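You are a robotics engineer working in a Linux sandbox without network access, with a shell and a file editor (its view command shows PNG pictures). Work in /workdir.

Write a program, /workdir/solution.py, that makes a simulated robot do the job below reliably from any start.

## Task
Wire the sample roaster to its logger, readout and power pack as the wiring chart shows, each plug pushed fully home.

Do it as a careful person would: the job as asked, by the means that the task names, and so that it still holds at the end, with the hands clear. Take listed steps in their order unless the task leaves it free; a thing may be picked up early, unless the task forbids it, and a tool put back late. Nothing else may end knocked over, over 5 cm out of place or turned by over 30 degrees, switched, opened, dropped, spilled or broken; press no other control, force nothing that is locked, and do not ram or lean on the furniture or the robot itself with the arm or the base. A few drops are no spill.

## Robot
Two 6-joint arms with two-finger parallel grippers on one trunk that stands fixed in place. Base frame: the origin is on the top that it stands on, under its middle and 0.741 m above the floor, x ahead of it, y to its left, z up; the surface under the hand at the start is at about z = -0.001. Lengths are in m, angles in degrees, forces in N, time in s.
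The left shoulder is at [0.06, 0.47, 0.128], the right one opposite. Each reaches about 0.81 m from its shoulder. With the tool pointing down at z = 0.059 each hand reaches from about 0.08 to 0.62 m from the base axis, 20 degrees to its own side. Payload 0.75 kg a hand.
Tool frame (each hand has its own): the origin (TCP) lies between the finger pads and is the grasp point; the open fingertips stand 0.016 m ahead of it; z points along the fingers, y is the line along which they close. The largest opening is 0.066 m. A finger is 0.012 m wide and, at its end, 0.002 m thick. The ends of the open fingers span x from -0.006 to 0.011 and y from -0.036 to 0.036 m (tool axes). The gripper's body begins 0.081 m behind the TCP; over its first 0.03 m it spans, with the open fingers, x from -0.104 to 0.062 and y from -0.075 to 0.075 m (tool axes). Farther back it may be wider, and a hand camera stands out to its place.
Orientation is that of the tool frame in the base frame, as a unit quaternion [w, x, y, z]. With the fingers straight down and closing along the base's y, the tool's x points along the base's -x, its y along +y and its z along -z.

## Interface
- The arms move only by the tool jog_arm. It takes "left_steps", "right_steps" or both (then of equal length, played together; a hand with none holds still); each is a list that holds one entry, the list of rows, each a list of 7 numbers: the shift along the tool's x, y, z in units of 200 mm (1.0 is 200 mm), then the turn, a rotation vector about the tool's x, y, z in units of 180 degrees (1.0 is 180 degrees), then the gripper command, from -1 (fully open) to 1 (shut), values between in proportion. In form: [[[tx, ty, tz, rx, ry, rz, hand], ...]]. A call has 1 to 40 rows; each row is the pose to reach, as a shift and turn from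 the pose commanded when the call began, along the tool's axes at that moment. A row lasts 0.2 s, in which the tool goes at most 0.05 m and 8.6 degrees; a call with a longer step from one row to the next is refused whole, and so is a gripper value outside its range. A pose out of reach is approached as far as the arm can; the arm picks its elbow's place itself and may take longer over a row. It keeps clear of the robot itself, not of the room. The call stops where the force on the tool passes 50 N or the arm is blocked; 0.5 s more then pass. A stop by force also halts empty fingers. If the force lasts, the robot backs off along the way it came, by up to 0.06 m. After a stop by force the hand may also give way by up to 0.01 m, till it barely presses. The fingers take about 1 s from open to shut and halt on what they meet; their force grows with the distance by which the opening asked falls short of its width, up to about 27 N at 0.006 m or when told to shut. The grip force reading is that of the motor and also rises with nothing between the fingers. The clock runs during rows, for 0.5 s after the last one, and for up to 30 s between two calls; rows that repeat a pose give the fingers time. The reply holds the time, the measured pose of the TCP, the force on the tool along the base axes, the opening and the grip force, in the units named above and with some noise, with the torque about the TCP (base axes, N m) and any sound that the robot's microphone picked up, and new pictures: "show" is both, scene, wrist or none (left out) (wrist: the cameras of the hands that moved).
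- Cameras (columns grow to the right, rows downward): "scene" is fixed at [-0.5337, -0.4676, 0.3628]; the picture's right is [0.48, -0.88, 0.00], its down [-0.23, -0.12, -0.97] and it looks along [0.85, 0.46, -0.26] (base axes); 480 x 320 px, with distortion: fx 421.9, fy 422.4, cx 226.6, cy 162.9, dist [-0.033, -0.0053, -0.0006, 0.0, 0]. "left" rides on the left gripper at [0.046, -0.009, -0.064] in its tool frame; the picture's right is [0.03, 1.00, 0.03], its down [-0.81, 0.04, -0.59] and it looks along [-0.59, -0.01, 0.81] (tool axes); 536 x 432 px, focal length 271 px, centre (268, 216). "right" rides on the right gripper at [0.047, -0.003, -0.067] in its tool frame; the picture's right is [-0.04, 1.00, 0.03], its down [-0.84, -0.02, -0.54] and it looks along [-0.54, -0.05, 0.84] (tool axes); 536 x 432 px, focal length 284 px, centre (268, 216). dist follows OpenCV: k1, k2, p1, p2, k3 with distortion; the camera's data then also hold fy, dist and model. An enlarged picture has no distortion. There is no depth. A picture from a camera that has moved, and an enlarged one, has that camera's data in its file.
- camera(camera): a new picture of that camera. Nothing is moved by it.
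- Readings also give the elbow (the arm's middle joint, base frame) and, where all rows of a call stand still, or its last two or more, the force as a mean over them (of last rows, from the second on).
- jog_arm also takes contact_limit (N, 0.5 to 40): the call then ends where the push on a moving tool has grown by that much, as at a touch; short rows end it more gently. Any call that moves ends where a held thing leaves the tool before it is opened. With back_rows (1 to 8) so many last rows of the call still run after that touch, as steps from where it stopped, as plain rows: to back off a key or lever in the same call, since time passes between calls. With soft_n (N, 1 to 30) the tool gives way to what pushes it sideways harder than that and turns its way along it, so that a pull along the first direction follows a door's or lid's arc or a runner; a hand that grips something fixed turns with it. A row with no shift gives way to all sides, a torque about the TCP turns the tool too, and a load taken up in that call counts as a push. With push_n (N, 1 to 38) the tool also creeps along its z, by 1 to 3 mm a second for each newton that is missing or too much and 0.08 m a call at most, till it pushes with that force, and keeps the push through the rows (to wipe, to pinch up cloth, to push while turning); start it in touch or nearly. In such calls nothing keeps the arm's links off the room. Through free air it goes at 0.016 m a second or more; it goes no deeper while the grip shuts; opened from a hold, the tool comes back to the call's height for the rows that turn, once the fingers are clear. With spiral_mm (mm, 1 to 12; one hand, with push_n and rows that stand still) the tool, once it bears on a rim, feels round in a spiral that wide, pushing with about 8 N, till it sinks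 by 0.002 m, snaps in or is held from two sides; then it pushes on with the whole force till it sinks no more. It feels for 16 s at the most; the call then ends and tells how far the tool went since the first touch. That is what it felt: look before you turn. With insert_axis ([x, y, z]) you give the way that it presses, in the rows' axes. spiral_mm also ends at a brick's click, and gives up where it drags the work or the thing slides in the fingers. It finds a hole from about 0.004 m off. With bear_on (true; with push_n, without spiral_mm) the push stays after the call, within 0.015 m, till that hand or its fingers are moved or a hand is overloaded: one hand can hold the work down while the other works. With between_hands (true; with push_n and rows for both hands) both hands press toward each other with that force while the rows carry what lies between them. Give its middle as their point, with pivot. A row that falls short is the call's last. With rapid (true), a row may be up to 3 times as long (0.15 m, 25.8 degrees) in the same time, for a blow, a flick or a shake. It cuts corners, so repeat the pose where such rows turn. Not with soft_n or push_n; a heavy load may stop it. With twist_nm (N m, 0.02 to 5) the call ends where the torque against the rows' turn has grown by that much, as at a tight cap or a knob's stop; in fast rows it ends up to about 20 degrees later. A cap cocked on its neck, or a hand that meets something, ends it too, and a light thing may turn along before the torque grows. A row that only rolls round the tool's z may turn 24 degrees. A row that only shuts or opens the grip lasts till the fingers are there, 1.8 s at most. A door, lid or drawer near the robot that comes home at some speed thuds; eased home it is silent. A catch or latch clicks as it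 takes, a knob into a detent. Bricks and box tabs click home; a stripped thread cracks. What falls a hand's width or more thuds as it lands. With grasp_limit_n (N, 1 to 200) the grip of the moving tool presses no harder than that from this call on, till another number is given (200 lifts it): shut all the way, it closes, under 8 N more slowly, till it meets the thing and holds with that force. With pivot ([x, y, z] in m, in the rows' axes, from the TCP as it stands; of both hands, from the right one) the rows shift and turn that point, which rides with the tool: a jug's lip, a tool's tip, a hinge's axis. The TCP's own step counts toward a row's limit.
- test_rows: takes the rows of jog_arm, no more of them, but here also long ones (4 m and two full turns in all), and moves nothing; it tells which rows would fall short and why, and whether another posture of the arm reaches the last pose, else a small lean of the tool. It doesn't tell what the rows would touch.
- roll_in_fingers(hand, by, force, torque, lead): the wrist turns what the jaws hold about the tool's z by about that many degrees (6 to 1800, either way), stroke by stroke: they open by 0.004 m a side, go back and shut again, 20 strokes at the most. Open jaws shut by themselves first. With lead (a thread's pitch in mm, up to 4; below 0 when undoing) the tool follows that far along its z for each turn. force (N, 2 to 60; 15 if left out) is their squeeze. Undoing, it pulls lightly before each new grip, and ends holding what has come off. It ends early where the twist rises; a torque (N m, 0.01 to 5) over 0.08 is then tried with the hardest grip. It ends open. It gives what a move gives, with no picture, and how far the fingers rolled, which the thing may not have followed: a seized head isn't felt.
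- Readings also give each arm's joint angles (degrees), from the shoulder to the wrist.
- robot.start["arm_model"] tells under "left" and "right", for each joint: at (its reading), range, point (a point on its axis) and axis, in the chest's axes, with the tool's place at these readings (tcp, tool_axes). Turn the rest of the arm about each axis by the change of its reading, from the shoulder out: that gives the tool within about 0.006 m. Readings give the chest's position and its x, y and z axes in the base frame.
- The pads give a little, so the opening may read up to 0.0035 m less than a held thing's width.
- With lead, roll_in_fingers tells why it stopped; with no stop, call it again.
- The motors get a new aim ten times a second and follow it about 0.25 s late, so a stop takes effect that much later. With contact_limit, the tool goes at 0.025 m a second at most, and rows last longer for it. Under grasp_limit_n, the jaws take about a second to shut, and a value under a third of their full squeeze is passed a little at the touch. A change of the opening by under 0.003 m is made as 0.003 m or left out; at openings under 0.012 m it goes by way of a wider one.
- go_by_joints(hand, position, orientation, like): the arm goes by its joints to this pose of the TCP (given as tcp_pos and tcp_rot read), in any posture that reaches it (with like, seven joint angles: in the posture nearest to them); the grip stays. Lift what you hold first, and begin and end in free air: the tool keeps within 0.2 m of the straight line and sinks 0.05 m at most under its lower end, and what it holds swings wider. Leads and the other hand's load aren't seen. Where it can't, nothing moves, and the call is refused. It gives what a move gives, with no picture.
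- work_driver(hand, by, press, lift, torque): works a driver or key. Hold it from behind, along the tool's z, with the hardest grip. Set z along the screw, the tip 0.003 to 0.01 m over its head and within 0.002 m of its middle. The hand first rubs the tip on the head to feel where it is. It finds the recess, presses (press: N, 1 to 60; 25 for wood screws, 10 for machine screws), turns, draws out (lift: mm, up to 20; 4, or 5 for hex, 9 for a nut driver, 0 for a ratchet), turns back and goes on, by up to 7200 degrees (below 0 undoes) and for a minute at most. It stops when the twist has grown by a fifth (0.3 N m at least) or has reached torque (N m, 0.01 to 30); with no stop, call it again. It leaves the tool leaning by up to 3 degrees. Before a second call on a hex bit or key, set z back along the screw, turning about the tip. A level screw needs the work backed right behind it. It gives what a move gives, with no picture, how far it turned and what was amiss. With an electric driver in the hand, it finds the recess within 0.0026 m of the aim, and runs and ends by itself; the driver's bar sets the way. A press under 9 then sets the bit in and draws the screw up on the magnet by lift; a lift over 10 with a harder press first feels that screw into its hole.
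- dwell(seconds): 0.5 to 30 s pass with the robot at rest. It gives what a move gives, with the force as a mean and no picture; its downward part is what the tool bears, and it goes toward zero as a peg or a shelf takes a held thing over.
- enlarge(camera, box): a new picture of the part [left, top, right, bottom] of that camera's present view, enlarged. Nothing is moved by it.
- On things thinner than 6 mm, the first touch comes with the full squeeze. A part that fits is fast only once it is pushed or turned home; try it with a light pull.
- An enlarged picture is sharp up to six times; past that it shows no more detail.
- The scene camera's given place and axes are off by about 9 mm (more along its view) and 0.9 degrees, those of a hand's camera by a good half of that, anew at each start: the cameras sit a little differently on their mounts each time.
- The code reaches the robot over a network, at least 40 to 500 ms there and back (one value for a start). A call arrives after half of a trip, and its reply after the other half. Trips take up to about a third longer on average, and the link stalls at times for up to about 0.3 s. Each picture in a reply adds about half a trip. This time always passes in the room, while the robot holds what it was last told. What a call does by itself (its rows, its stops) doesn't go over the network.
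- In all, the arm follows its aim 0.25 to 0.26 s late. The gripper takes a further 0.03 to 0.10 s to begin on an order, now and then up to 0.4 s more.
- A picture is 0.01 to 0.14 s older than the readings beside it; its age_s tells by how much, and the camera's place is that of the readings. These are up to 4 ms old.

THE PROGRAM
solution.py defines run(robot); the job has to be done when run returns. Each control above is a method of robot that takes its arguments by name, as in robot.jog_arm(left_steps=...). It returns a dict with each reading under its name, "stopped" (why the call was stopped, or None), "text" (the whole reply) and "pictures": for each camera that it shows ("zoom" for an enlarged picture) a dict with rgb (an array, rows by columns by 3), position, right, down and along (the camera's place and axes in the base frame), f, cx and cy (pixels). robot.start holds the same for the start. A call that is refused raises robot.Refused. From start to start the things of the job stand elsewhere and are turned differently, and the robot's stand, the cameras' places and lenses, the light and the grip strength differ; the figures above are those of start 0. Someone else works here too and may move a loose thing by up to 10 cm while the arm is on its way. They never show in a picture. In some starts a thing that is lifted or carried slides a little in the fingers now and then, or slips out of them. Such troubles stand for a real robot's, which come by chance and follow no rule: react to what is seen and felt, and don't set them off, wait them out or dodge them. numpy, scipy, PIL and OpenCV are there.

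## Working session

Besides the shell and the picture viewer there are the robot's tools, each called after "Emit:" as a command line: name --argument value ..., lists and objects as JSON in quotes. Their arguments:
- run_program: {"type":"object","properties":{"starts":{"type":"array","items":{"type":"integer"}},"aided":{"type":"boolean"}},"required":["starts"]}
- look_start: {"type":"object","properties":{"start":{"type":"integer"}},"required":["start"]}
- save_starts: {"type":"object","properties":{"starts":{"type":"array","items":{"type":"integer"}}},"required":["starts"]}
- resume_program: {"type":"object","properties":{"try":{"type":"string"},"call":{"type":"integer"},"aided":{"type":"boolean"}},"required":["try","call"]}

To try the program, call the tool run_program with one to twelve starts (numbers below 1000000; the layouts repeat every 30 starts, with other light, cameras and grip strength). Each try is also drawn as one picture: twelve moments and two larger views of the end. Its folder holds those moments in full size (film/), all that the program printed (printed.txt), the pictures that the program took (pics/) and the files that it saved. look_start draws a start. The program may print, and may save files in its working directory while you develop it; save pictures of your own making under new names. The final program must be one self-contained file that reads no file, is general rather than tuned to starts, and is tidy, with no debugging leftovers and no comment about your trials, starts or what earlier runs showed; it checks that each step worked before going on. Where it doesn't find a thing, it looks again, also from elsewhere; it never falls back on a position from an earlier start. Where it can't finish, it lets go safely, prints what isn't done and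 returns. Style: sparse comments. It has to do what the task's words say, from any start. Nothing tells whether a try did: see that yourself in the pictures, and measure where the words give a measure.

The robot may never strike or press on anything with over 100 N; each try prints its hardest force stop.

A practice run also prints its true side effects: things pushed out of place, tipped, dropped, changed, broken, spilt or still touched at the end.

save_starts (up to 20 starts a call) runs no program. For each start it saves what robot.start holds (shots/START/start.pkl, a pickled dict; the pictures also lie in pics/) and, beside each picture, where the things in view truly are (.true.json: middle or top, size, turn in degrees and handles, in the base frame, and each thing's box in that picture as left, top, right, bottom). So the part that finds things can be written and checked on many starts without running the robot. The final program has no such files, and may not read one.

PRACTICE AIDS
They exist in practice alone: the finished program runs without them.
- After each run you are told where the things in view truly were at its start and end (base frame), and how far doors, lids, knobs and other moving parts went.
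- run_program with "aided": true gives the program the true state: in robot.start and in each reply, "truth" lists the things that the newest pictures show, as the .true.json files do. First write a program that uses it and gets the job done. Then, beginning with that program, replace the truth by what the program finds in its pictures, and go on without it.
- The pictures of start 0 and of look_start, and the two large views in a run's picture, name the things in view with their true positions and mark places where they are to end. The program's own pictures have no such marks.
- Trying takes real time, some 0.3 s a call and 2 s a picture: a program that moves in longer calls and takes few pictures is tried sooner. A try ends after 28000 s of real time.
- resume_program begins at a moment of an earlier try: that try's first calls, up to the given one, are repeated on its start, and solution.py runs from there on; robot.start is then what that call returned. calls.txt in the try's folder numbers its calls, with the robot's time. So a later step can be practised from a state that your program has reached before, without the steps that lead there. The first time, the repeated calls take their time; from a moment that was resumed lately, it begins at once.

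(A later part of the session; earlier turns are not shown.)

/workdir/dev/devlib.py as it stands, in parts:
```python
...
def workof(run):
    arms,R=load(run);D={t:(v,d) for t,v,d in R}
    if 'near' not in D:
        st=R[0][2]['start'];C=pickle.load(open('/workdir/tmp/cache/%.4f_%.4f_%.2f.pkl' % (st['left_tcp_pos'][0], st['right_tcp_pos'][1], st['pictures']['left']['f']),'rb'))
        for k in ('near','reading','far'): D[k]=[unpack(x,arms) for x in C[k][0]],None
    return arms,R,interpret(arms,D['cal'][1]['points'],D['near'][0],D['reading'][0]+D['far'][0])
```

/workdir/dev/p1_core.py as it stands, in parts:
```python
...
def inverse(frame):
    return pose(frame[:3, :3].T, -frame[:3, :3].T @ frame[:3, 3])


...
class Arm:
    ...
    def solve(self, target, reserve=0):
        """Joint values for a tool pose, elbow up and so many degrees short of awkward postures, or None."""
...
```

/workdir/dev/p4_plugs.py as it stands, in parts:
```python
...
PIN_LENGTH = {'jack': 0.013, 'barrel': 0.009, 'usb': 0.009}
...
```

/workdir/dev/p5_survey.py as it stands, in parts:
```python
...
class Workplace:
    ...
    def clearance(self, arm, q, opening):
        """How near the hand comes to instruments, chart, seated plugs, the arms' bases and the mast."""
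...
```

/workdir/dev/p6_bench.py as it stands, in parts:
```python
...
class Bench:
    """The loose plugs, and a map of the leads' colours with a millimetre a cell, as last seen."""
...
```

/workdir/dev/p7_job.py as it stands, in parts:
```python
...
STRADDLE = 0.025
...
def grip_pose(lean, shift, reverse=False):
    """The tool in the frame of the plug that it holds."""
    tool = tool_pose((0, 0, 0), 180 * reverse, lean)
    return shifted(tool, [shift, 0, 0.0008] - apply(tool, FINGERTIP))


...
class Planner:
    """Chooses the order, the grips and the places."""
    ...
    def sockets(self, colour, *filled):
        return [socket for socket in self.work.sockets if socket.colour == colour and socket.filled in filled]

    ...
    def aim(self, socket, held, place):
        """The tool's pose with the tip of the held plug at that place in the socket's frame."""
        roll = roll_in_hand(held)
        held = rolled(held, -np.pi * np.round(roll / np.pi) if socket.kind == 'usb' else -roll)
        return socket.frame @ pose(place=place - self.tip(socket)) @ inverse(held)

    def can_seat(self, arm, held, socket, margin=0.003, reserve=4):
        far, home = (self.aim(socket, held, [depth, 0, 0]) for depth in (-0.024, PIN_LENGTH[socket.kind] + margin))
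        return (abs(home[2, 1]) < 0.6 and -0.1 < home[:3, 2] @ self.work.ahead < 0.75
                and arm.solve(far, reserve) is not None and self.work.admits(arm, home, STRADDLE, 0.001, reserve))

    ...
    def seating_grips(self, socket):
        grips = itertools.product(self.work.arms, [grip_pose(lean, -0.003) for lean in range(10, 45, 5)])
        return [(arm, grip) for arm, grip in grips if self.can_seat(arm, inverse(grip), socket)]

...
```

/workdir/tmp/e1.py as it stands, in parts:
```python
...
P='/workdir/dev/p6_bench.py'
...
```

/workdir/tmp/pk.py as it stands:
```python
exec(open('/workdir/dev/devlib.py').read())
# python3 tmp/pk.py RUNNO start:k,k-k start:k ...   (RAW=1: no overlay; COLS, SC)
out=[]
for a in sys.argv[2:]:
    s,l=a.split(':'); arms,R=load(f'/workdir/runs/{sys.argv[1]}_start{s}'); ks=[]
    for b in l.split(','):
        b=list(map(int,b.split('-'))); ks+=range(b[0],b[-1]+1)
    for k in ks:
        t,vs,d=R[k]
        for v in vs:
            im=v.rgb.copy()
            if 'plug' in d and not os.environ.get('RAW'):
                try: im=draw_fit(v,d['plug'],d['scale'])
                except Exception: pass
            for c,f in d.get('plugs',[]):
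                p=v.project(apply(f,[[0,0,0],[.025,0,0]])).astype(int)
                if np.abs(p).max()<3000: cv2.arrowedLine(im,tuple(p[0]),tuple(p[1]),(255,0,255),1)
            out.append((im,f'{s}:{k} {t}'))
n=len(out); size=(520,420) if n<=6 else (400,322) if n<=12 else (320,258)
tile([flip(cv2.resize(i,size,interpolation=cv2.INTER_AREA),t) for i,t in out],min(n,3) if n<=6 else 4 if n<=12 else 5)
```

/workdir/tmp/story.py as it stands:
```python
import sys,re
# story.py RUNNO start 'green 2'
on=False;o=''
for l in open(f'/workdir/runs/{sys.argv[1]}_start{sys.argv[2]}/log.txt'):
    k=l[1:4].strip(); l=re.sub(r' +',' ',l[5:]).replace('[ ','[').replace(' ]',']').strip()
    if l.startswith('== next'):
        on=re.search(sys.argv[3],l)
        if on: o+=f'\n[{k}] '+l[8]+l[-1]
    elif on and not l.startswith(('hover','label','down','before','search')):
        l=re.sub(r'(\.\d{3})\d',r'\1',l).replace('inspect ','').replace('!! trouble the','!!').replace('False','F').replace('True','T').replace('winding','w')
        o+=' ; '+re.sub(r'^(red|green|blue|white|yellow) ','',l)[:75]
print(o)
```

View /workdir/tmp/m.png

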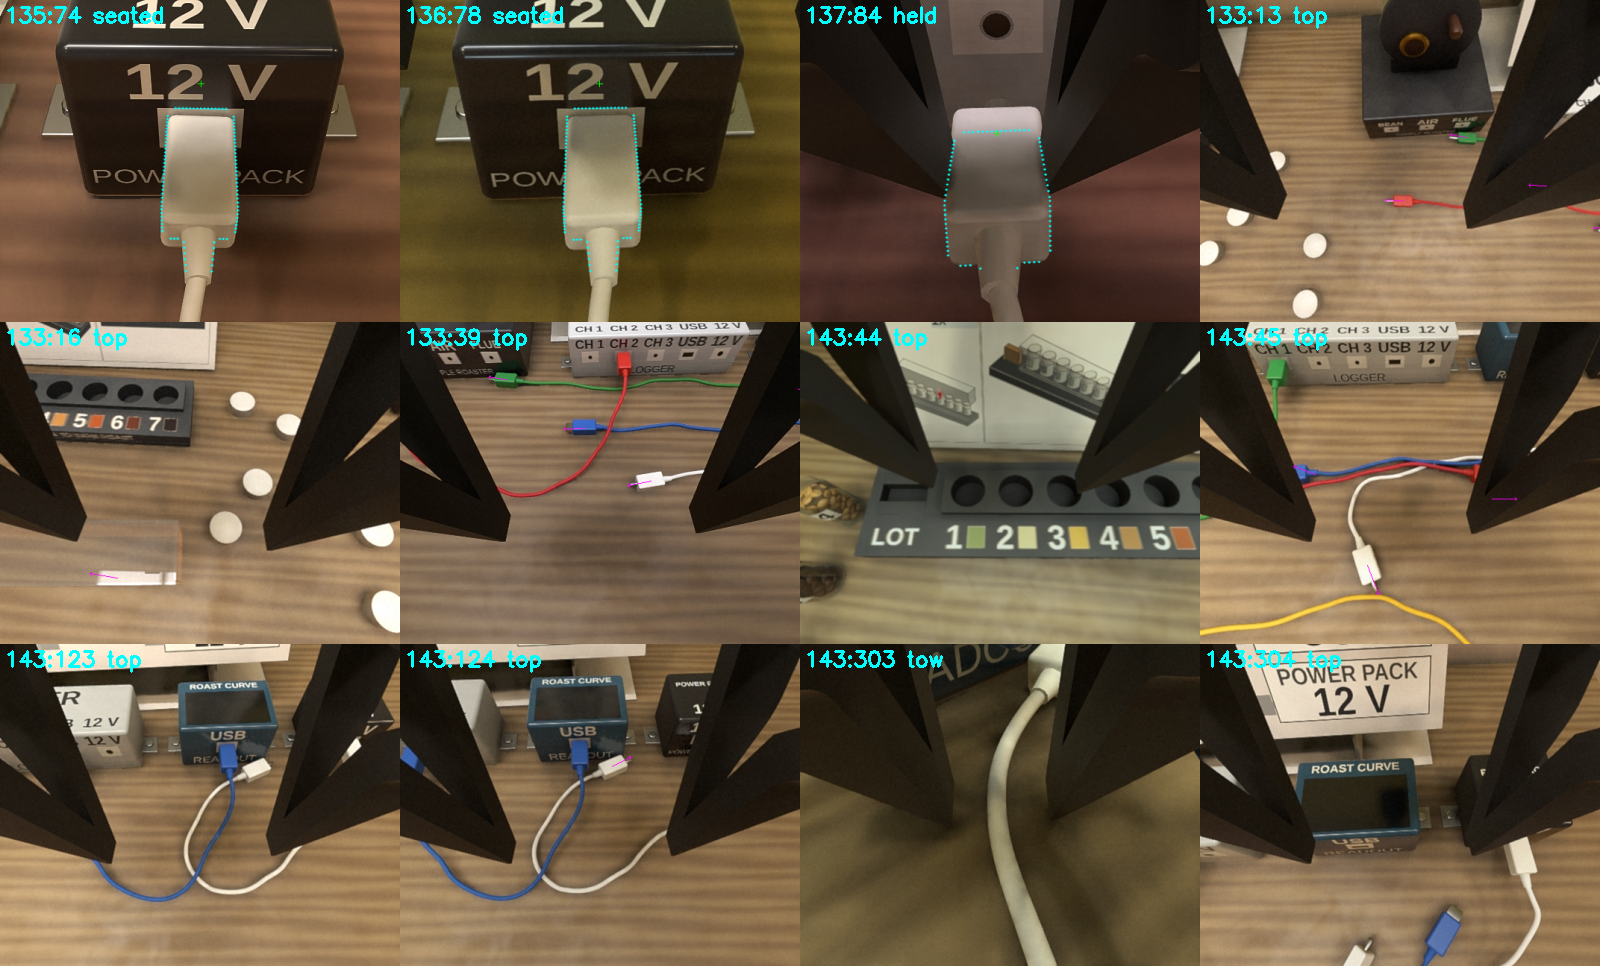

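```bash
cd /workdir
cat > tmp/s1.py <<'E'
exec(open('/workdir/dev/devlib.py').read())
def log(*a): pass
for st,k,si in ((132,80,1),(133,76,3),(133,105,2)):
    arms,R,work=workof(f'/workdir/runs/020_start{st}'); P=Planner(work,Bench(work,[]))
    t,vs,d=R[k]; v=vs[0]; arm=v.arm; held=inverse(v.tool)@d['plug']; s=work.sockets[si]
    far,home=(P.aim(s,held,[x,0,0]) for x in (-.024,PIN_LENGTH[s.kind]))
    q=arm.solve(home)
    print(st,t,arm.name,(held[:3,3]*1000).round(1),'lean',np.degrees(np.arcsin(home[:3,2]@work.ahead)).round(1),'far',arm.solve(far) is not None,'q',None if q is None else np.degrees(q).round(),None if q is None else work.clearance(arm,q,STRADDLE), [(a.name[0],round(np.degrees(np.arcsin(g[0,2])))) for a,g in P.seating_grips(s)])
    print('   leans ok', [l for l in range(0,60,2) if P.can_seat(arm,inverse(grip_pose(l,0)),s,0,0)])
E
python3 tmp/s1.py; grep -E 'held' runs/020_start137/log.txt | sed -n '8,13p' | cut -c1-70; python3 tmp/story.py 020 132 'yellow 1' | cut -c1-250; python3 tmp/pk.py 020 133:16,39,40 139:70,103,104,105,106,113,114,115,116
```

```text
132 held left [ 4.2  0.4 16.1] lean 25.8 far True q [ 45.  19. 104. -24.  37.  47.] 0.0008384969872696074 [('l', 30), ('l', 35), ('l', 40)]
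   leans ok [26, 28, 30, 32, 34, 36, 38, 40, 42, 44, 46, 48]
133 held right [ 2.3 -0.1 16.2] lean 19.9 far True q None None [('l', 10), ('l', 15), ('l', 20), ('l', 25), ('l', 30), ('l', 35), ('l', 40), ('r', 25), ('r', 30), ('r', 35), ('r', 40)]
   leans ok [22, 24, 26, 28, 30, 32, 34, 36, 38, 40, 42, 44, 46, 48]
133 held left [ 3.5  0.8 15.7] lean 25.6 far True q [ 47.  25.  97. -28.  42.  70.] 8.940134657992038e-06 [('l', 30), ('l', 35), ('l', 40)]
   leans ok [26, 28, 30, 32, 34, 36, 38, 40, 42, 44, 46, 48]
[ 84]   held [ 5.5  0.5 20.8] [-0.  15.2  0.9] 0.96
[ 86]   held [ 6.4  0.5 21.1] [-0.3  7.   0. ] 0.92
[ 88]   held [ 6.5  0.4 21.4] [-0.3  1.3 -0.4] 0.9
[ 95]   held [ 2.8  0.3 17.9] [-0.2 -0.3 -0.2] 0.94
[102]   held [ 4.7 -0.9 16.4] [ 0.2  0.3 -0.3] 1.0
[110]   held [ 2.5 -0.9 18.6] [-0.3 -0.4 -1. ] 0.99

[76] y1 ; [0.289 0.298 0.005] 56 0.98 d [-0.184 0.006] ; grip 0.04 left 30 0 F w 66 hind 0.0 ; miss [-0.1 0.6 0.2] ; shut 15.1 roll 0.0 ; held [4.2 0.4 16.1] [1.1 -4.3 0.9] 1.0 ; sight [0. 0.07 -0.22] 0.97 ; !! plug has slid too far in the fingers ; 
[84] y1 ; [0.373 0.165 0.006] -11 1.0 d [-0.079 0.007] ; grip 0.04 left 30 0 F w -1 hind 0.0 ; miss [-1.3 1. 0.3] ; shut 15.1 roll -0.0 ; held [2.5 0.4 17.2] [1. 0.7 0.6] 1.0 ; sight [0. -0.13 0.42] 0.97 ; advance [0.3 -0.8 -0.3] for 0.0 -0.0 0.0 ; f
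```

View /workdir/tmp/m.png

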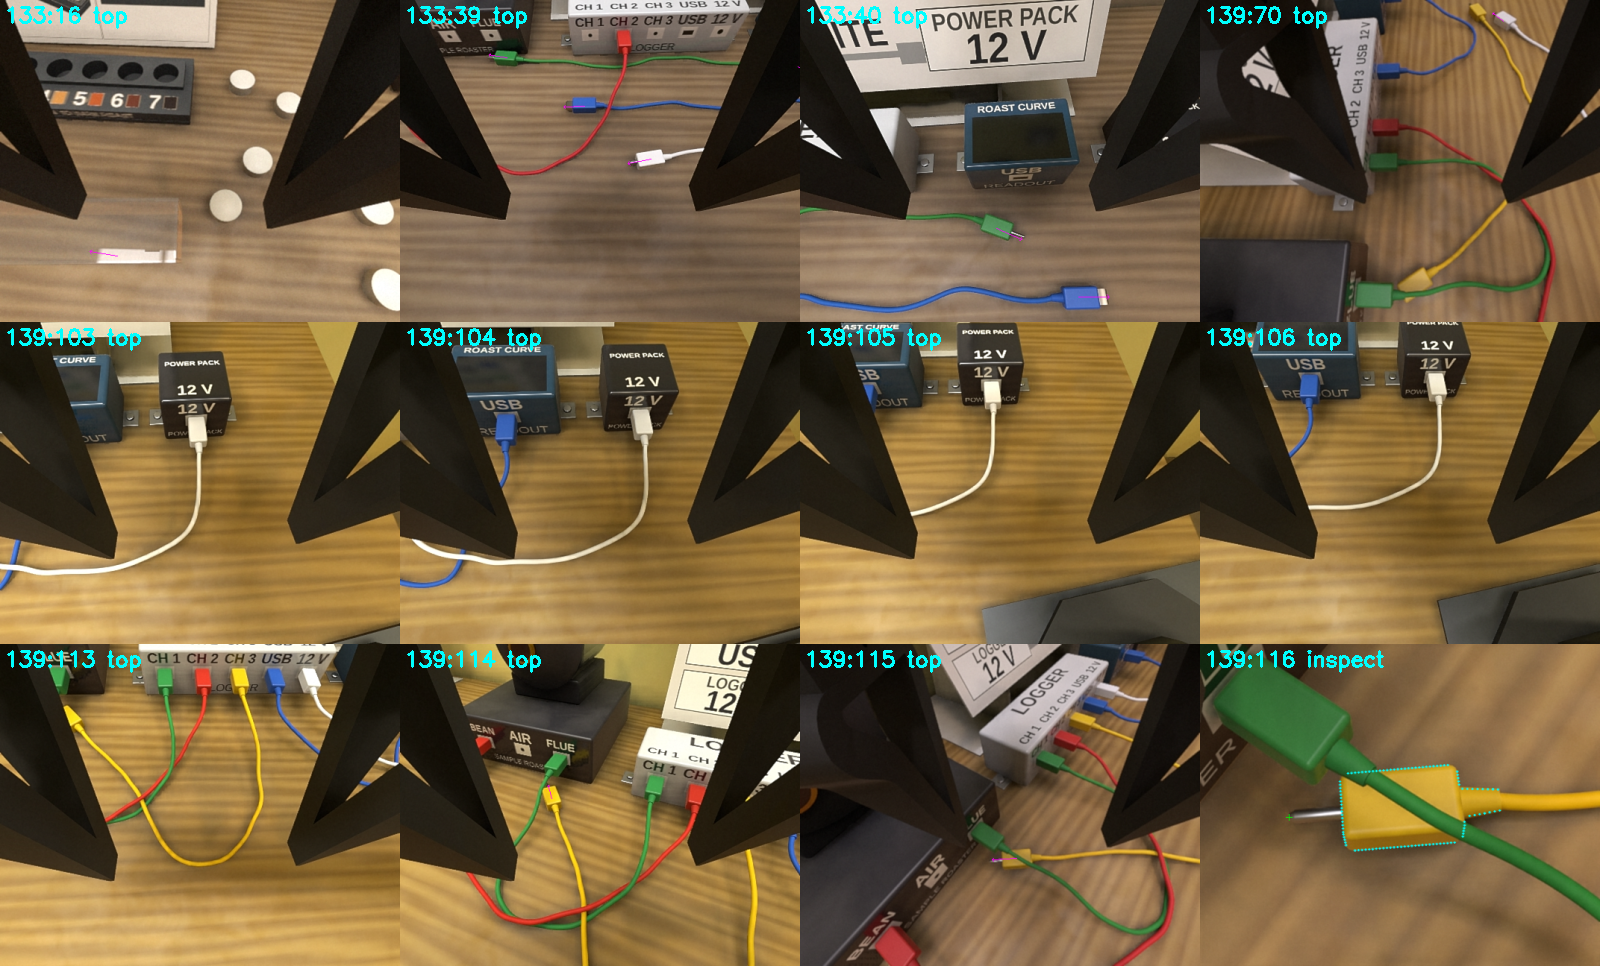

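```bash
cd /workdir && ls dev old tmp | head -100 && wc -l dev/*.py
```

```text
dev:
base0.py
devlib.py
main_c.py
main_f.py
main_m.py
main_survey.py
main_x.py
main_x1.py
p0_dev.py
p1_core.py
p2_calib.py
p3_panel.py
p4_plugs.py
p5_survey.py
p6_bench.py
p7_job.py
xload.py
zdev.py

old:
dev_v1
dev_v2
dev_v3a
dev_v4a

tmp:
a.txt
a1.py
a2.py
a3.py
b.txt
ba.py
bad.py
c1.py
c2.py
c3.pkl
c3.py
c4.py
c5.py
c6.py
c7.py
cache
design.py
e1.py
e2.py
e40.py
e41.py
e42.py
ed.py
f1.py
fitk.py
fr.py
g1.py
g1_120.pkl
g1_121.pkl
g1_122.pkl
g1_123.pkl
g1_124.pkl
g1_125.pkl
g1_126.pkl
g1_127.pkl
g1_128.pkl
g1_129.pkl
g1_130.pkl
g1_131.pkl
g2.py
g3.py
gaps.py
gp.py
idx.py
ins.py
lay.py
m.png
m0.py
m2.png
ma.py
ma2.py
map.py
mkcache.py
o1
o2
ov.py
pick.py
pk.py
s1.py
scenes.png
scenes0.png
scenes1.png
seq.py
sfm.py
show.py
snap.py
stats.py
story.py
t.py
t1.py
t2.py
t3.py
t4.py
    25 dev/base0.py
    47 dev/devlib.py
    31 dev/main_c.py
    33 dev/main_f.py
    30 dev/main_m.py
    41 dev/main_survey.py
     2 dev/main_x.py
    71 dev/main_x1.py
    16 dev/p0_dev.py
   360 dev/p1_core.py
   150 dev/p2_calib.py
   171 dev/p3_panel.py
   202 dev/p4_plugs.py
   169 dev/p5_survey.py
   160 dev/p6_bench.py
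   670 dev/p7_job.py
    17 dev/xload.py
    40 dev/zdev.py
  2235 total
```

```bash
cd /workdir && cat dev/p0_dev.py dev/p1_core.py dev/zdev.py
```

```text
import pickle, time, traceback, numpy as np
np.set_printoptions(precision=4, suppress=True, linewidth=200)
_KEPT = [0]
LOGFILE = 'log.txt'
def log(*a):
    if LOGFILE is None: print(*a); return
    with open(LOGFILE, 'a') as f: print('[%3d]' % _KEPT[0], *a, file=f)
def pack(v):
    return dict(arm=v.arm.name, width=v.width, png=cv2.imencode('.png', v.rgb)[1], f=v.f, centre=v.centre, q=v.q, truth=getattr(v, 'truth', None))
def unpack(d, arms):
    v = View.__new__(View); v.arm = [a for a in arms if a.name == d['arm']][0]
    v.width, v.f, v.centre, v.q = d['width'], d['f'], d['centre'], d['q']; v.rgb = cv2.imdecode(d['png'], 1); v.truth = d.get('truth'); v.update(); return v
def keep(tag, views=(), **data):
    if LOGFILE is None: return
    _KEPT[0] += 1
    with open('data.pkl', 'ab') as f: pickle.dump((tag, [pack(v) for v in views], data), f)
"""Wires the sample roaster to its logger, readout and power pack as the wiring chart shows."""
import contextlib
import itertools

import cv2
import numpy as np
from scipy import ndimage
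from scipy.optimize import linear_sum_assignment
from scipy.spatial.transform import Rotation

UP = np.array([0.0, 0.0, 1.0])
WIDE = 0.066
JOINTS = [0, 1, 3, 4, 5, 6]
# How far each joint trails its command because of friction.
DEAD_BAND = np.radians([0.23, 0.66, 0.3, 0.1, 0.1, 0.12])
# Each joint's stiffness in N m a radian.
STIFFNESS = np.array([66.0, 265.0, 227.0, 70.0, 45.0, 12.0])
# Two convex pieces of a shut finger, in the tool's frame.
FINGER = [np.array([[-2, 0, 16.5], [8, 0, 16.5], [8, 1.5, 16.5], [-29, 4.5, -43], [-28, 6, -55], [23, 4.5, -43],
                    [20, 23, -28], [20, 27, -43], [-28, 27, -55]]) / 1000,
          np.array([[20, 4, -30], [28, 4.5, -40], [28, 5, -48], [20, 23, -30], [28, 26, -40], [28, 27, -48],
                    [0, 5, -55], [0, 27, -55]]) / 1000]
FINGERTIP = np.array([0.003, 0.0, 0.0165])
MAST_FOOT = 0.06


class Trouble(Exception):
    """A step did not work out."""


# ---------------------------------------------------------------- geometry

def unit(v):
    v = np.asarray(v, float)
    return v / np.maximum(np.linalg.norm(v, axis=-1, keepdims=True), 1e-12)


def norm(v):
    return np.linalg.norm(v, axis=-1)


def turn(vector):
    return cv2.Rodrigues(np.array(vector, float))[0]


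def turn_vector(matrix):
    return Rotation.from_matrix(matrix).as_rotvec()


def pose(axes=np.eye(3), place=(0, 0, 0)):
    result = np.eye(4)
    result[:3, :3], result[:3, 3] = axes, place
    return result


def inverse(frame):
    return pose(frame[:3, :3].T, -frame[:3, :3].T @ frame[:3, 3])


def apply(frame, points):
    return np.asarray(points, float) @ frame[:3, :3].T + frame[:3, 3]


def shifted(frame, by):
    return pose(frame[:3, :3], frame[:3, 3] + by)


def heading(direction):
    return np.degrees(np.arctan2(direction[1], direction[0]))


def level_pose(place, yaw):
    return pose(turn(UP * np.radians(yaw)), place)


def tool_pose(place, yaw, lean, spin=0.0):
    """The camera faces along yaw; the fingers lean that way from straight down."""
    axes = turn(UP * np.radians(yaw)) @ turn([0, np.radians(180 - lean), 0])
    return pose(axes @ turn(UP * np.radians(spin)), place)


def meet(origins, rays):
    """The point nearest to all the rays."""
    across = np.eye(3) - rays[:, :, None] * rays[:, None, :]
    return np.linalg.solve(across.sum(0) + 1e-9 * np.eye(3), np.einsum('nij,nj->i', across, origins))


def sample(image, pixels):
    """Bilinear values at an array (rows, columns, 2) of pixel places."""
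    grid = np.clip(pixels - 0.5, -1e4, 1e4).astype(np.float32)
    return cv2.remap(image, grid, None, cv2.INTER_LINEAR, borderMode=cv2.BORDER_CONSTANT)


def disc(radius):
    size = 2 * int(round(radius)) + 1
    return cv2.getStructuringElement(cv2.MORPH_ELLIPSE, (size, size))


# ---------------------------------------------------------------- arms and cameras

def camera_pose(picture):
    axes = np.array([picture['right'], picture['down'], picture['along']]).T
    return pose(Rotation.from_matrix(axes).as_matrix(), picture['position'])


class Arm:
    """One arm. Joint values are as the motors read them; poses are the true ones."""

    def __init__(self, robot, name):
        self.robot, self.name = robot, name
        self.side = 1 if name == 'left' else -1
        start = robot.start
        model = start['arm_model'][name]
        chest = np.array(start['chest position'])
        self.axes = unit(np.array(model['axis'])[JOINTS])
        self.points = np.array(model['point'])[JOINTS] + chest
        self.limits = np.radians(model['range'])[JOINTS]
        tool_axes = Rotation.from_matrix(np.array(model['tool_axes']).T).as_matrix()
        self.rest = pose(tool_axes, model['tcp'] + chest)
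        self.q = np.radians(model['at'])[JOINTS]
        self.given_mount = inverse(self.rest) @ camera_pose(start['pictures'][name])
        self.rest, self.axes, self.points = self.chain(-self.q)
        self.offset = np.zeros(6)
        self.mount = self.given_mount.copy()
        self.lead = np.zeros(6)
        self.opening = self.width = WIDE
        self.size = start['pictures'][name]['rgb'].shape[1::-1]
        self.focal = start['pictures'][name]['f']

    def chain(self, q):
        """The tool's pose, and each joint's axis and a point on it."""
        axes, points, rotation, shift = [], [], np.eye(3), np.zeros(3)
        for axis, point, angle in zip(self.axes, self.points, q):
            axes.append(rotation @ axis)
            points.append(rotation @ point + shift)
            rotation = rotation @ turn(axis * angle)
            shift = points[-1] - rotation @ point
        return pose(rotation, shift) @ self.rest, np.array(axes), np.array(points)

    def tool(self, q=None):
        return self.chain((self.q if q is None else q) + self.offset)[0]

    def jacobian(self, q, place=None):
        tool, axes, points = self.chain(q)
        return np.c_[np.cross(axes, (tool[:3, 3] if place is None else place) - points), axes].T

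    def polish(self, q, target):
        for _ in range(2):
            tool = self.chain(q)[0]
            error = np.r_[target[:3, 3] - tool[:3, 3], turn_vector(target[:3, :3] @ tool[:3, :3].T)]
            jacobian = self.jacobian(q)
            q = q + np.linalg.solve(jacobian.T @ jacobian + 1e-6 * np.eye(6), jacobian.T @ error)
        return q

    def solve(self, target, reserve=0):
        """Joint values for a tool pose, elbow up and so many degrees short of awkward postures, or None."""
        def angle(a, b, axis):
            return np.arctan2(np.cross(a, b) @ axis, a @ b - (a @ axis) * (b @ axis))

        shoulder, elbow, wrist = self.points[[1, 2, 4]]
        reach = apply(target @ inverse(self.rest), wrist) - shoulder
        upper, lower = elbow - shoulder, wrist - elbow
        bend = (reach @ reach - upper @ upper - lower @ lower) / (2 * norm(upper) * norm(lower))
        if not 7 + 2 * reserve < np.degrees(np.arccos(np.clip(bend, -1, 1))) < 152 - reserve:
            return None
        q = np.zeros(6)
        q[0] = angle(np.cross(self.axes[1], UP), reach, self.axes[0])
        q[2] = np.arccos(bend) - angle(upper, lower, self.axes[2])
        q[1] = angle(upper + turn(self.axes[2] * q[2]) @ lower, turn(-self.axes[0] * q[0]) @ reach, self.axes[1])
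        rest = self.rest[:3, :3]
        twist = rest @ self.chain(q)[0][:3, :3].T @ target[:3, :3] @ rest.T
        roll, pitch, spin = self.axes[3:]
        q[4] = np.arccos(np.clip(spin @ twist @ spin, -1, 1))
        if q[4] < np.radians(9 + reserve):
            return None
        q[3] = angle(turn(pitch * q[4]) @ spin, twist @ spin, roll)
        q[5] = angle(pitch, turn(-pitch * q[4]) @ turn(-roll * q[3]) @ twist @ pitch, spin)
        q = self.polish(q, target) - self.offset
        margin = np.radians(1 + reserve) + np.abs(self.offset)
        return q if np.all((q > self.limits[:, 0] + margin) & (q < self.limits[:, 1] - margin)) else None

    def posture(self, target):
        q = self.solve(target)
        if q is None:
            raise Trouble(f'the {self.name} arm cannot reach a pose')
        return q

    def route(self, start, goal, count):
        """Joint values that take the TCP along a line that bows round the arm's base; the wrist turns evenly."""
        first, last = (self.tool(q)[:3, 3] - self.points[0] for q in (start, goal))
        result = []
        for part in np.arange(1, count + 1) / count:
            q, place = start + part * (goal - start), first + part * (last - first)
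            radius = min(np.interp(part, [0, 1], [norm(first[:2]), norm(last[:2])]), 0.3)
            place[:2] *= max(radius / norm(place[:2]), 1)
            for _ in range(4):
                jacobian = self.jacobian(q + self.offset)[:3, :3]
                error = self.points[0] + place - self.tool(q)[:3, 3]
                q[:3] += np.linalg.solve(jacobian.T @ jacobian + 0.004 * np.eye(3), jacobian.T @ error)
                q[2] = max(q[2], min(start[2], goal[2]) - 0.05)
            result.append(q)
        return result

    def plan(self, targets, step):
        path = [self.q]
        for target in targets:
            goal = self.posture(target)
            way = norm(target[:3, 3] - self.tool(path[-1])[:3, 3])
            count = int(np.ceil(max(way / step, np.abs(goal - path[-1]).max() / np.radians(9), 1)))
            while True:
                leg = self.route(path[-1], goal, count)
                tools = [self.tool(q) for q in [path[-1]] + leg]
                swing = max(norm(turn_vector(a[:3, :3].T @ b[:3, :3])) for a, b in zip(tools, tools[1:]))
                if swing < np.radians(6.5):
                    break
                count = int(count * swing / np.radians(6.3)) + 1
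            path += leg
        return path[1:]

    def commands(self, path):
        """The path with each joint led by its dead band in the way that it goes."""
        lead, mark, result = self.lead.copy(), self.q.copy(), []
        for q in path:
            going = np.abs(q - mark) > np.radians(0.04)
            way = np.sign(q - mark)
            lead = np.where(going, way * np.maximum(DEAD_BAND, lead * way), lead)
            mark = np.where(going, q, mark)
            result.append(q + lead)
        return result

    def note(self, reply):
        w, x, y, z = reply[self.name + '_tcp_rot']
        read = pose(Rotation.from_quat([x, y, z, w]).as_matrix(), reply[self.name + '_tcp_pos'])
        self.q = self.polish(np.radians(reply[self.name + '_joint angles'])[JOINTS], read)
        self.width = reply[self.name + '_grip_width']

    def send(self, commands, **options):
        """Plays joint commands as rows; self.lead keeps what the last one is ahead of the arm."""
        aim, grip, aims = self.q + self.lead, float(np.clip(1 - 2 * self.opening / WIDE, -1, 1)), []
        for before, after in zip([aim] + commands, commands):
            step = inverse(self.chain(before)[0]) @ self.chain(after)[0]
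            parts = 1 + int(max(norm(step[:3, 3]) / 0.046, norm(turn_vector(step[:3, :3])) / np.radians(7)))
            aims += list(np.linspace(before, after, parts + 1)[1:])
        for first in range(0, len(aims), 25):
            base, rows = inverse(self.chain(aim)[0]), []
            for aim in aims[first:first + 25]:
                step = base @ self.chain(aim)[0]
                rows.append(np.r_[step[:3, 3] / 0.2, turn_vector(step[:3, :3]) / np.pi, grip].tolist())
            try:
                reply = self.robot.jog_arm(**{self.name + '_steps': [rows]}, **options)
            except self.robot.Refused as refusal:
                raise Trouble(f'a move of the {self.name} arm was refused') from refusal
            self.note(reply)
            if reply['stopped'] or 'out of reach' in reply['text']:
                self.lead = np.zeros(6)
                return reply
        self.lead = aim - self.q
        return reply

    def go(self, *targets, step=0.035, **options):
        before, path = self.q, self.plan(targets, step)
        commands = self.commands(path)
        stopped = self.send(commands + commands[-1:], **options)['stopped']
        if stopped or norm(self.tool()[:3, 3] - targets[-1][:3, 3]) > 0.025:
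            raise Trouble(f'the {self.name} arm did not get where it was sent')
        # A joint that has moved trails by its dead band; the rest of the lead is sag.
        trust = 0.7 * np.clip(np.abs(self.q - before) / np.radians(2), 0, 1)
        self.lead += trust * (np.sign(commands[-1] - path[-1]) * DEAD_BAND - self.lead)
        self.lead = np.clip(self.lead, -DEAD_BAND - 0.008, DEAD_BAND + 0.008)

    def run_up(self, target, way, trust=0.0):
        """Comes to target along way, each joint from one side, so that the joints trail alike every time.

        trust: the part of the miss that the next run makes up for.
        """
        goal = self.posture(target)
        back = self.posture(shifted(target, -way)) - goal
        lead = -np.sign(back) * DEAD_BAND
        extra = np.sign(back) * np.maximum(3.5 * DEAD_BAND - np.abs(back), 0)
        shares = ((1, 1), (1, 1), (0.75, 0.4), (0.5, 0), (0.25, 0), (0, 0), (0, 0))
        commands = [goal + lead + a * back + b * extra for a, b in shares]
        if self.send([(self.q + self.lead + commands[0]) / 2] + commands)['stopped']:
            raise Trouble(f'the {self.name} hand has met something')
        self.lead += trust * (lead - self.lead)

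    def press(self, way, force, point, by):
        """Leans on the soft joints so that a point of the tool pushes level with this force, then eases off.

        A hard push also rocks from side to side, which frees a plug that binds. Returns what the robot reports.
        """
        jacobian = self.jacobian(self.q + self.offset, apply(self.tool(), point))
        advance = np.linalg.solve(jacobian, np.r_[way, 0, 0, 0])
        give = jacobian[:3] / STIFFNESS
        strain = force * way @ give + by * advance + DEAD_BAND * np.clip(advance / 0.5, -1, 1)
        commands = [self.q + part * strain for part in np.linspace(0, 1, 3 + int(force / 12))[1:]]
        if force > 22:
            commands += [self.q + strain + 4 * (turn(way * angle) @ UP) @ give for angle in np.arange(9) * np.pi / 4]
        eased = strain * min(0.03 / norm(jacobian[:3] @ strain), 1)
        reply = self.send(commands + [self.q + strain] * 2 + [self.q + eased])
        log('      f', np.round(reply[self.name + '_force']), np.linalg.solve(jacobian.T, STIFFNESS * self.lead)[:3].round(), np.linalg.solve(jacobian.T, STIFFNESS * strain)[:3].round())
        return reply['text'] + self.send([self.q + self.lead / 2, self.q])['text']

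    def set_fingers(self, opening, rows=3):
        self.opening = opening
        self.send([self.q + self.lead] * rows)

    def look(self, around=None, span=0.0):
        """A picture from this hand; enlarged to so many metres round a place if that is given."""
        if around is not None:
            seen = apply(inverse(self.tool() @ self.mount), around)
            size = np.array(self.size, float)
            part = max(span * self.focal / max(seen[2], 0.01) / size[1], 1 / 6)
            if part < 0.9:
                half = size * part / 2
                middle = np.clip(size / 2 + self.focal * seen[:2] / seen[2], half, size - half)
                box = [int(round(v)) for v in (*(middle - half), *(middle + half))]
                return View(self, self.robot.enlarge(camera=self.name, box=box)['pictures']['zoom'])
        return View(self, self.robot.camera(camera=self.name)['pictures'][self.name])


class View:
    """A picture from a hand's camera, with the arm's posture at the time."""

    def __init__(self, arm, picture):
        self.arm, self.width = arm, arm.width
        self.rgb = np.ascontiguousarray(picture['rgb'], dtype=np.uint8)
        self.f, self.centre = picture['f'], np.array([picture['cx'], picture['cy']], float)
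        if np.any(picture.get('dist', 0)):
            lens = np.array([[self.f, 0, picture['cx']], [0, picture.get('fy', self.f), picture['cy']], [0, 0, 1]])
            plain = lens.copy()
            plain[1, 1] = self.f
            self.rgb = cv2.undistort(self.rgb, lens, np.array(picture['dist'], float), None, plain)
        self.q = arm.polish(arm.q, camera_pose(picture) @ inverse(arm.given_mount))
        self.update()

    def update(self):
        self.tool = self.arm.tool(self.q)
        self.pose = self.tool @ self.arm.mount
        self.place = self.pose[:3, 3]

    def project(self, points):
        seen = (np.asarray(points) - self.place) @ self.pose[:3, :3]
        return self.centre + self.f * seen[..., :2] / np.maximum(seen[..., 2:], 1e-4)

    def rays(self, pixels):
        flat = (np.asarray(pixels, float) - self.centre) / self.f
        return unit(np.concatenate([flat, np.ones_like(flat[..., :1])], -1)) @ self.pose[:3, :3].T

    def onto(self, pixels, point, normal):
        rays = self.rays(pixels)
        return self.place + rays * ((point - self.place) @ normal / (rays @ normal))[..., None]

    def clear(self, margin=0.002):
        """Mask of the pixels that the hand's own fingers leave free."""
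        mask = np.ones(self.rgb.shape[:2], np.uint8)
        for side, part in itertools.product((1, -1), FINGER):
            corners = (part + [0, self.width / 2, 0]) * [1, side, 1]
            pixels = np.clip(self.project(apply(self.tool, corners)), -2e4, 2e4)
            cv2.fillConvexPoly(mask, cv2.convexHull(pixels.astype(np.int32)), 0)
        return (cv2.distanceTransform(mask, cv2.DIST_L2, 3) > margin * self.f / 0.09).astype(np.uint8)


class Spy:
    def __init__(s, r): s.r = r; s.start = r.start; s.Refused = r.Refused; s.truth = None
    def __getattr__(s, n):
        def call(**k):
            o = getattr(s.r, n)(**k)
            if o.get('pictures'): s.truth = o.get('truth')
            if n == 'jog_arm':
                x = [x for x in o['text'].split('\n') if not x.startswith(('left_', 'right_', 'chest', 't:', 'left joints', 'right joints', 'stops so far', 'heard: snap'))]
                if x: log('   ~', o['t'], [y.replace('approached as far as the arm can','').replace('the commanded pose is now the measured','')[:130] for y in x])
            return o
        return call
_look = Arm.look
def _spy_look(s, *a, **k):
    v = _look(s, *a, **k); v.truth = getattr(s.robot, 'truth', None); return v
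Arm.look = _spy_look
_run = run
def run(robot):
    keep('start', start=robot.start); _run(Spy(robot))
_survey = survey
def survey(arms):
    import glob, os
    st = arms[0].robot.start
    key = '/workdir/tmp/cache/%.4f_%.4f_%.2f.pkl' % (st['left_tcp_pos'][0], st['right_tcp_pos'][1], st['pictures']['left']['f'])
    if not os.path.exists(key):
        out = _survey(arms)
        D = {}
        with open('data.pkl', 'rb') as f:
            while f.peek(1):
                t, v, d = pickle.load(f); D[t] = v, d
        try: pickle.dump(D, open(key, 'wb'))
        except OSError as e: log(e)
        return out
    D = pickle.load(open(key, 'rb'))
    for a, (o, m) in zip(arms, D['cal'][1]['cal']): a.offset, a.mount = o, m
    keep('cal', **D['cal'][1])
    V = {k: [unpack(x, arms) for x in D[k][0]] for k in ('far', 'above', 'near', 'reading')}
    for a in arms: a.go(parked(a))
    return interpret(arms, D['cal'][1]['points'], V['near'], V['reading'] + V['far']), V['above']
```

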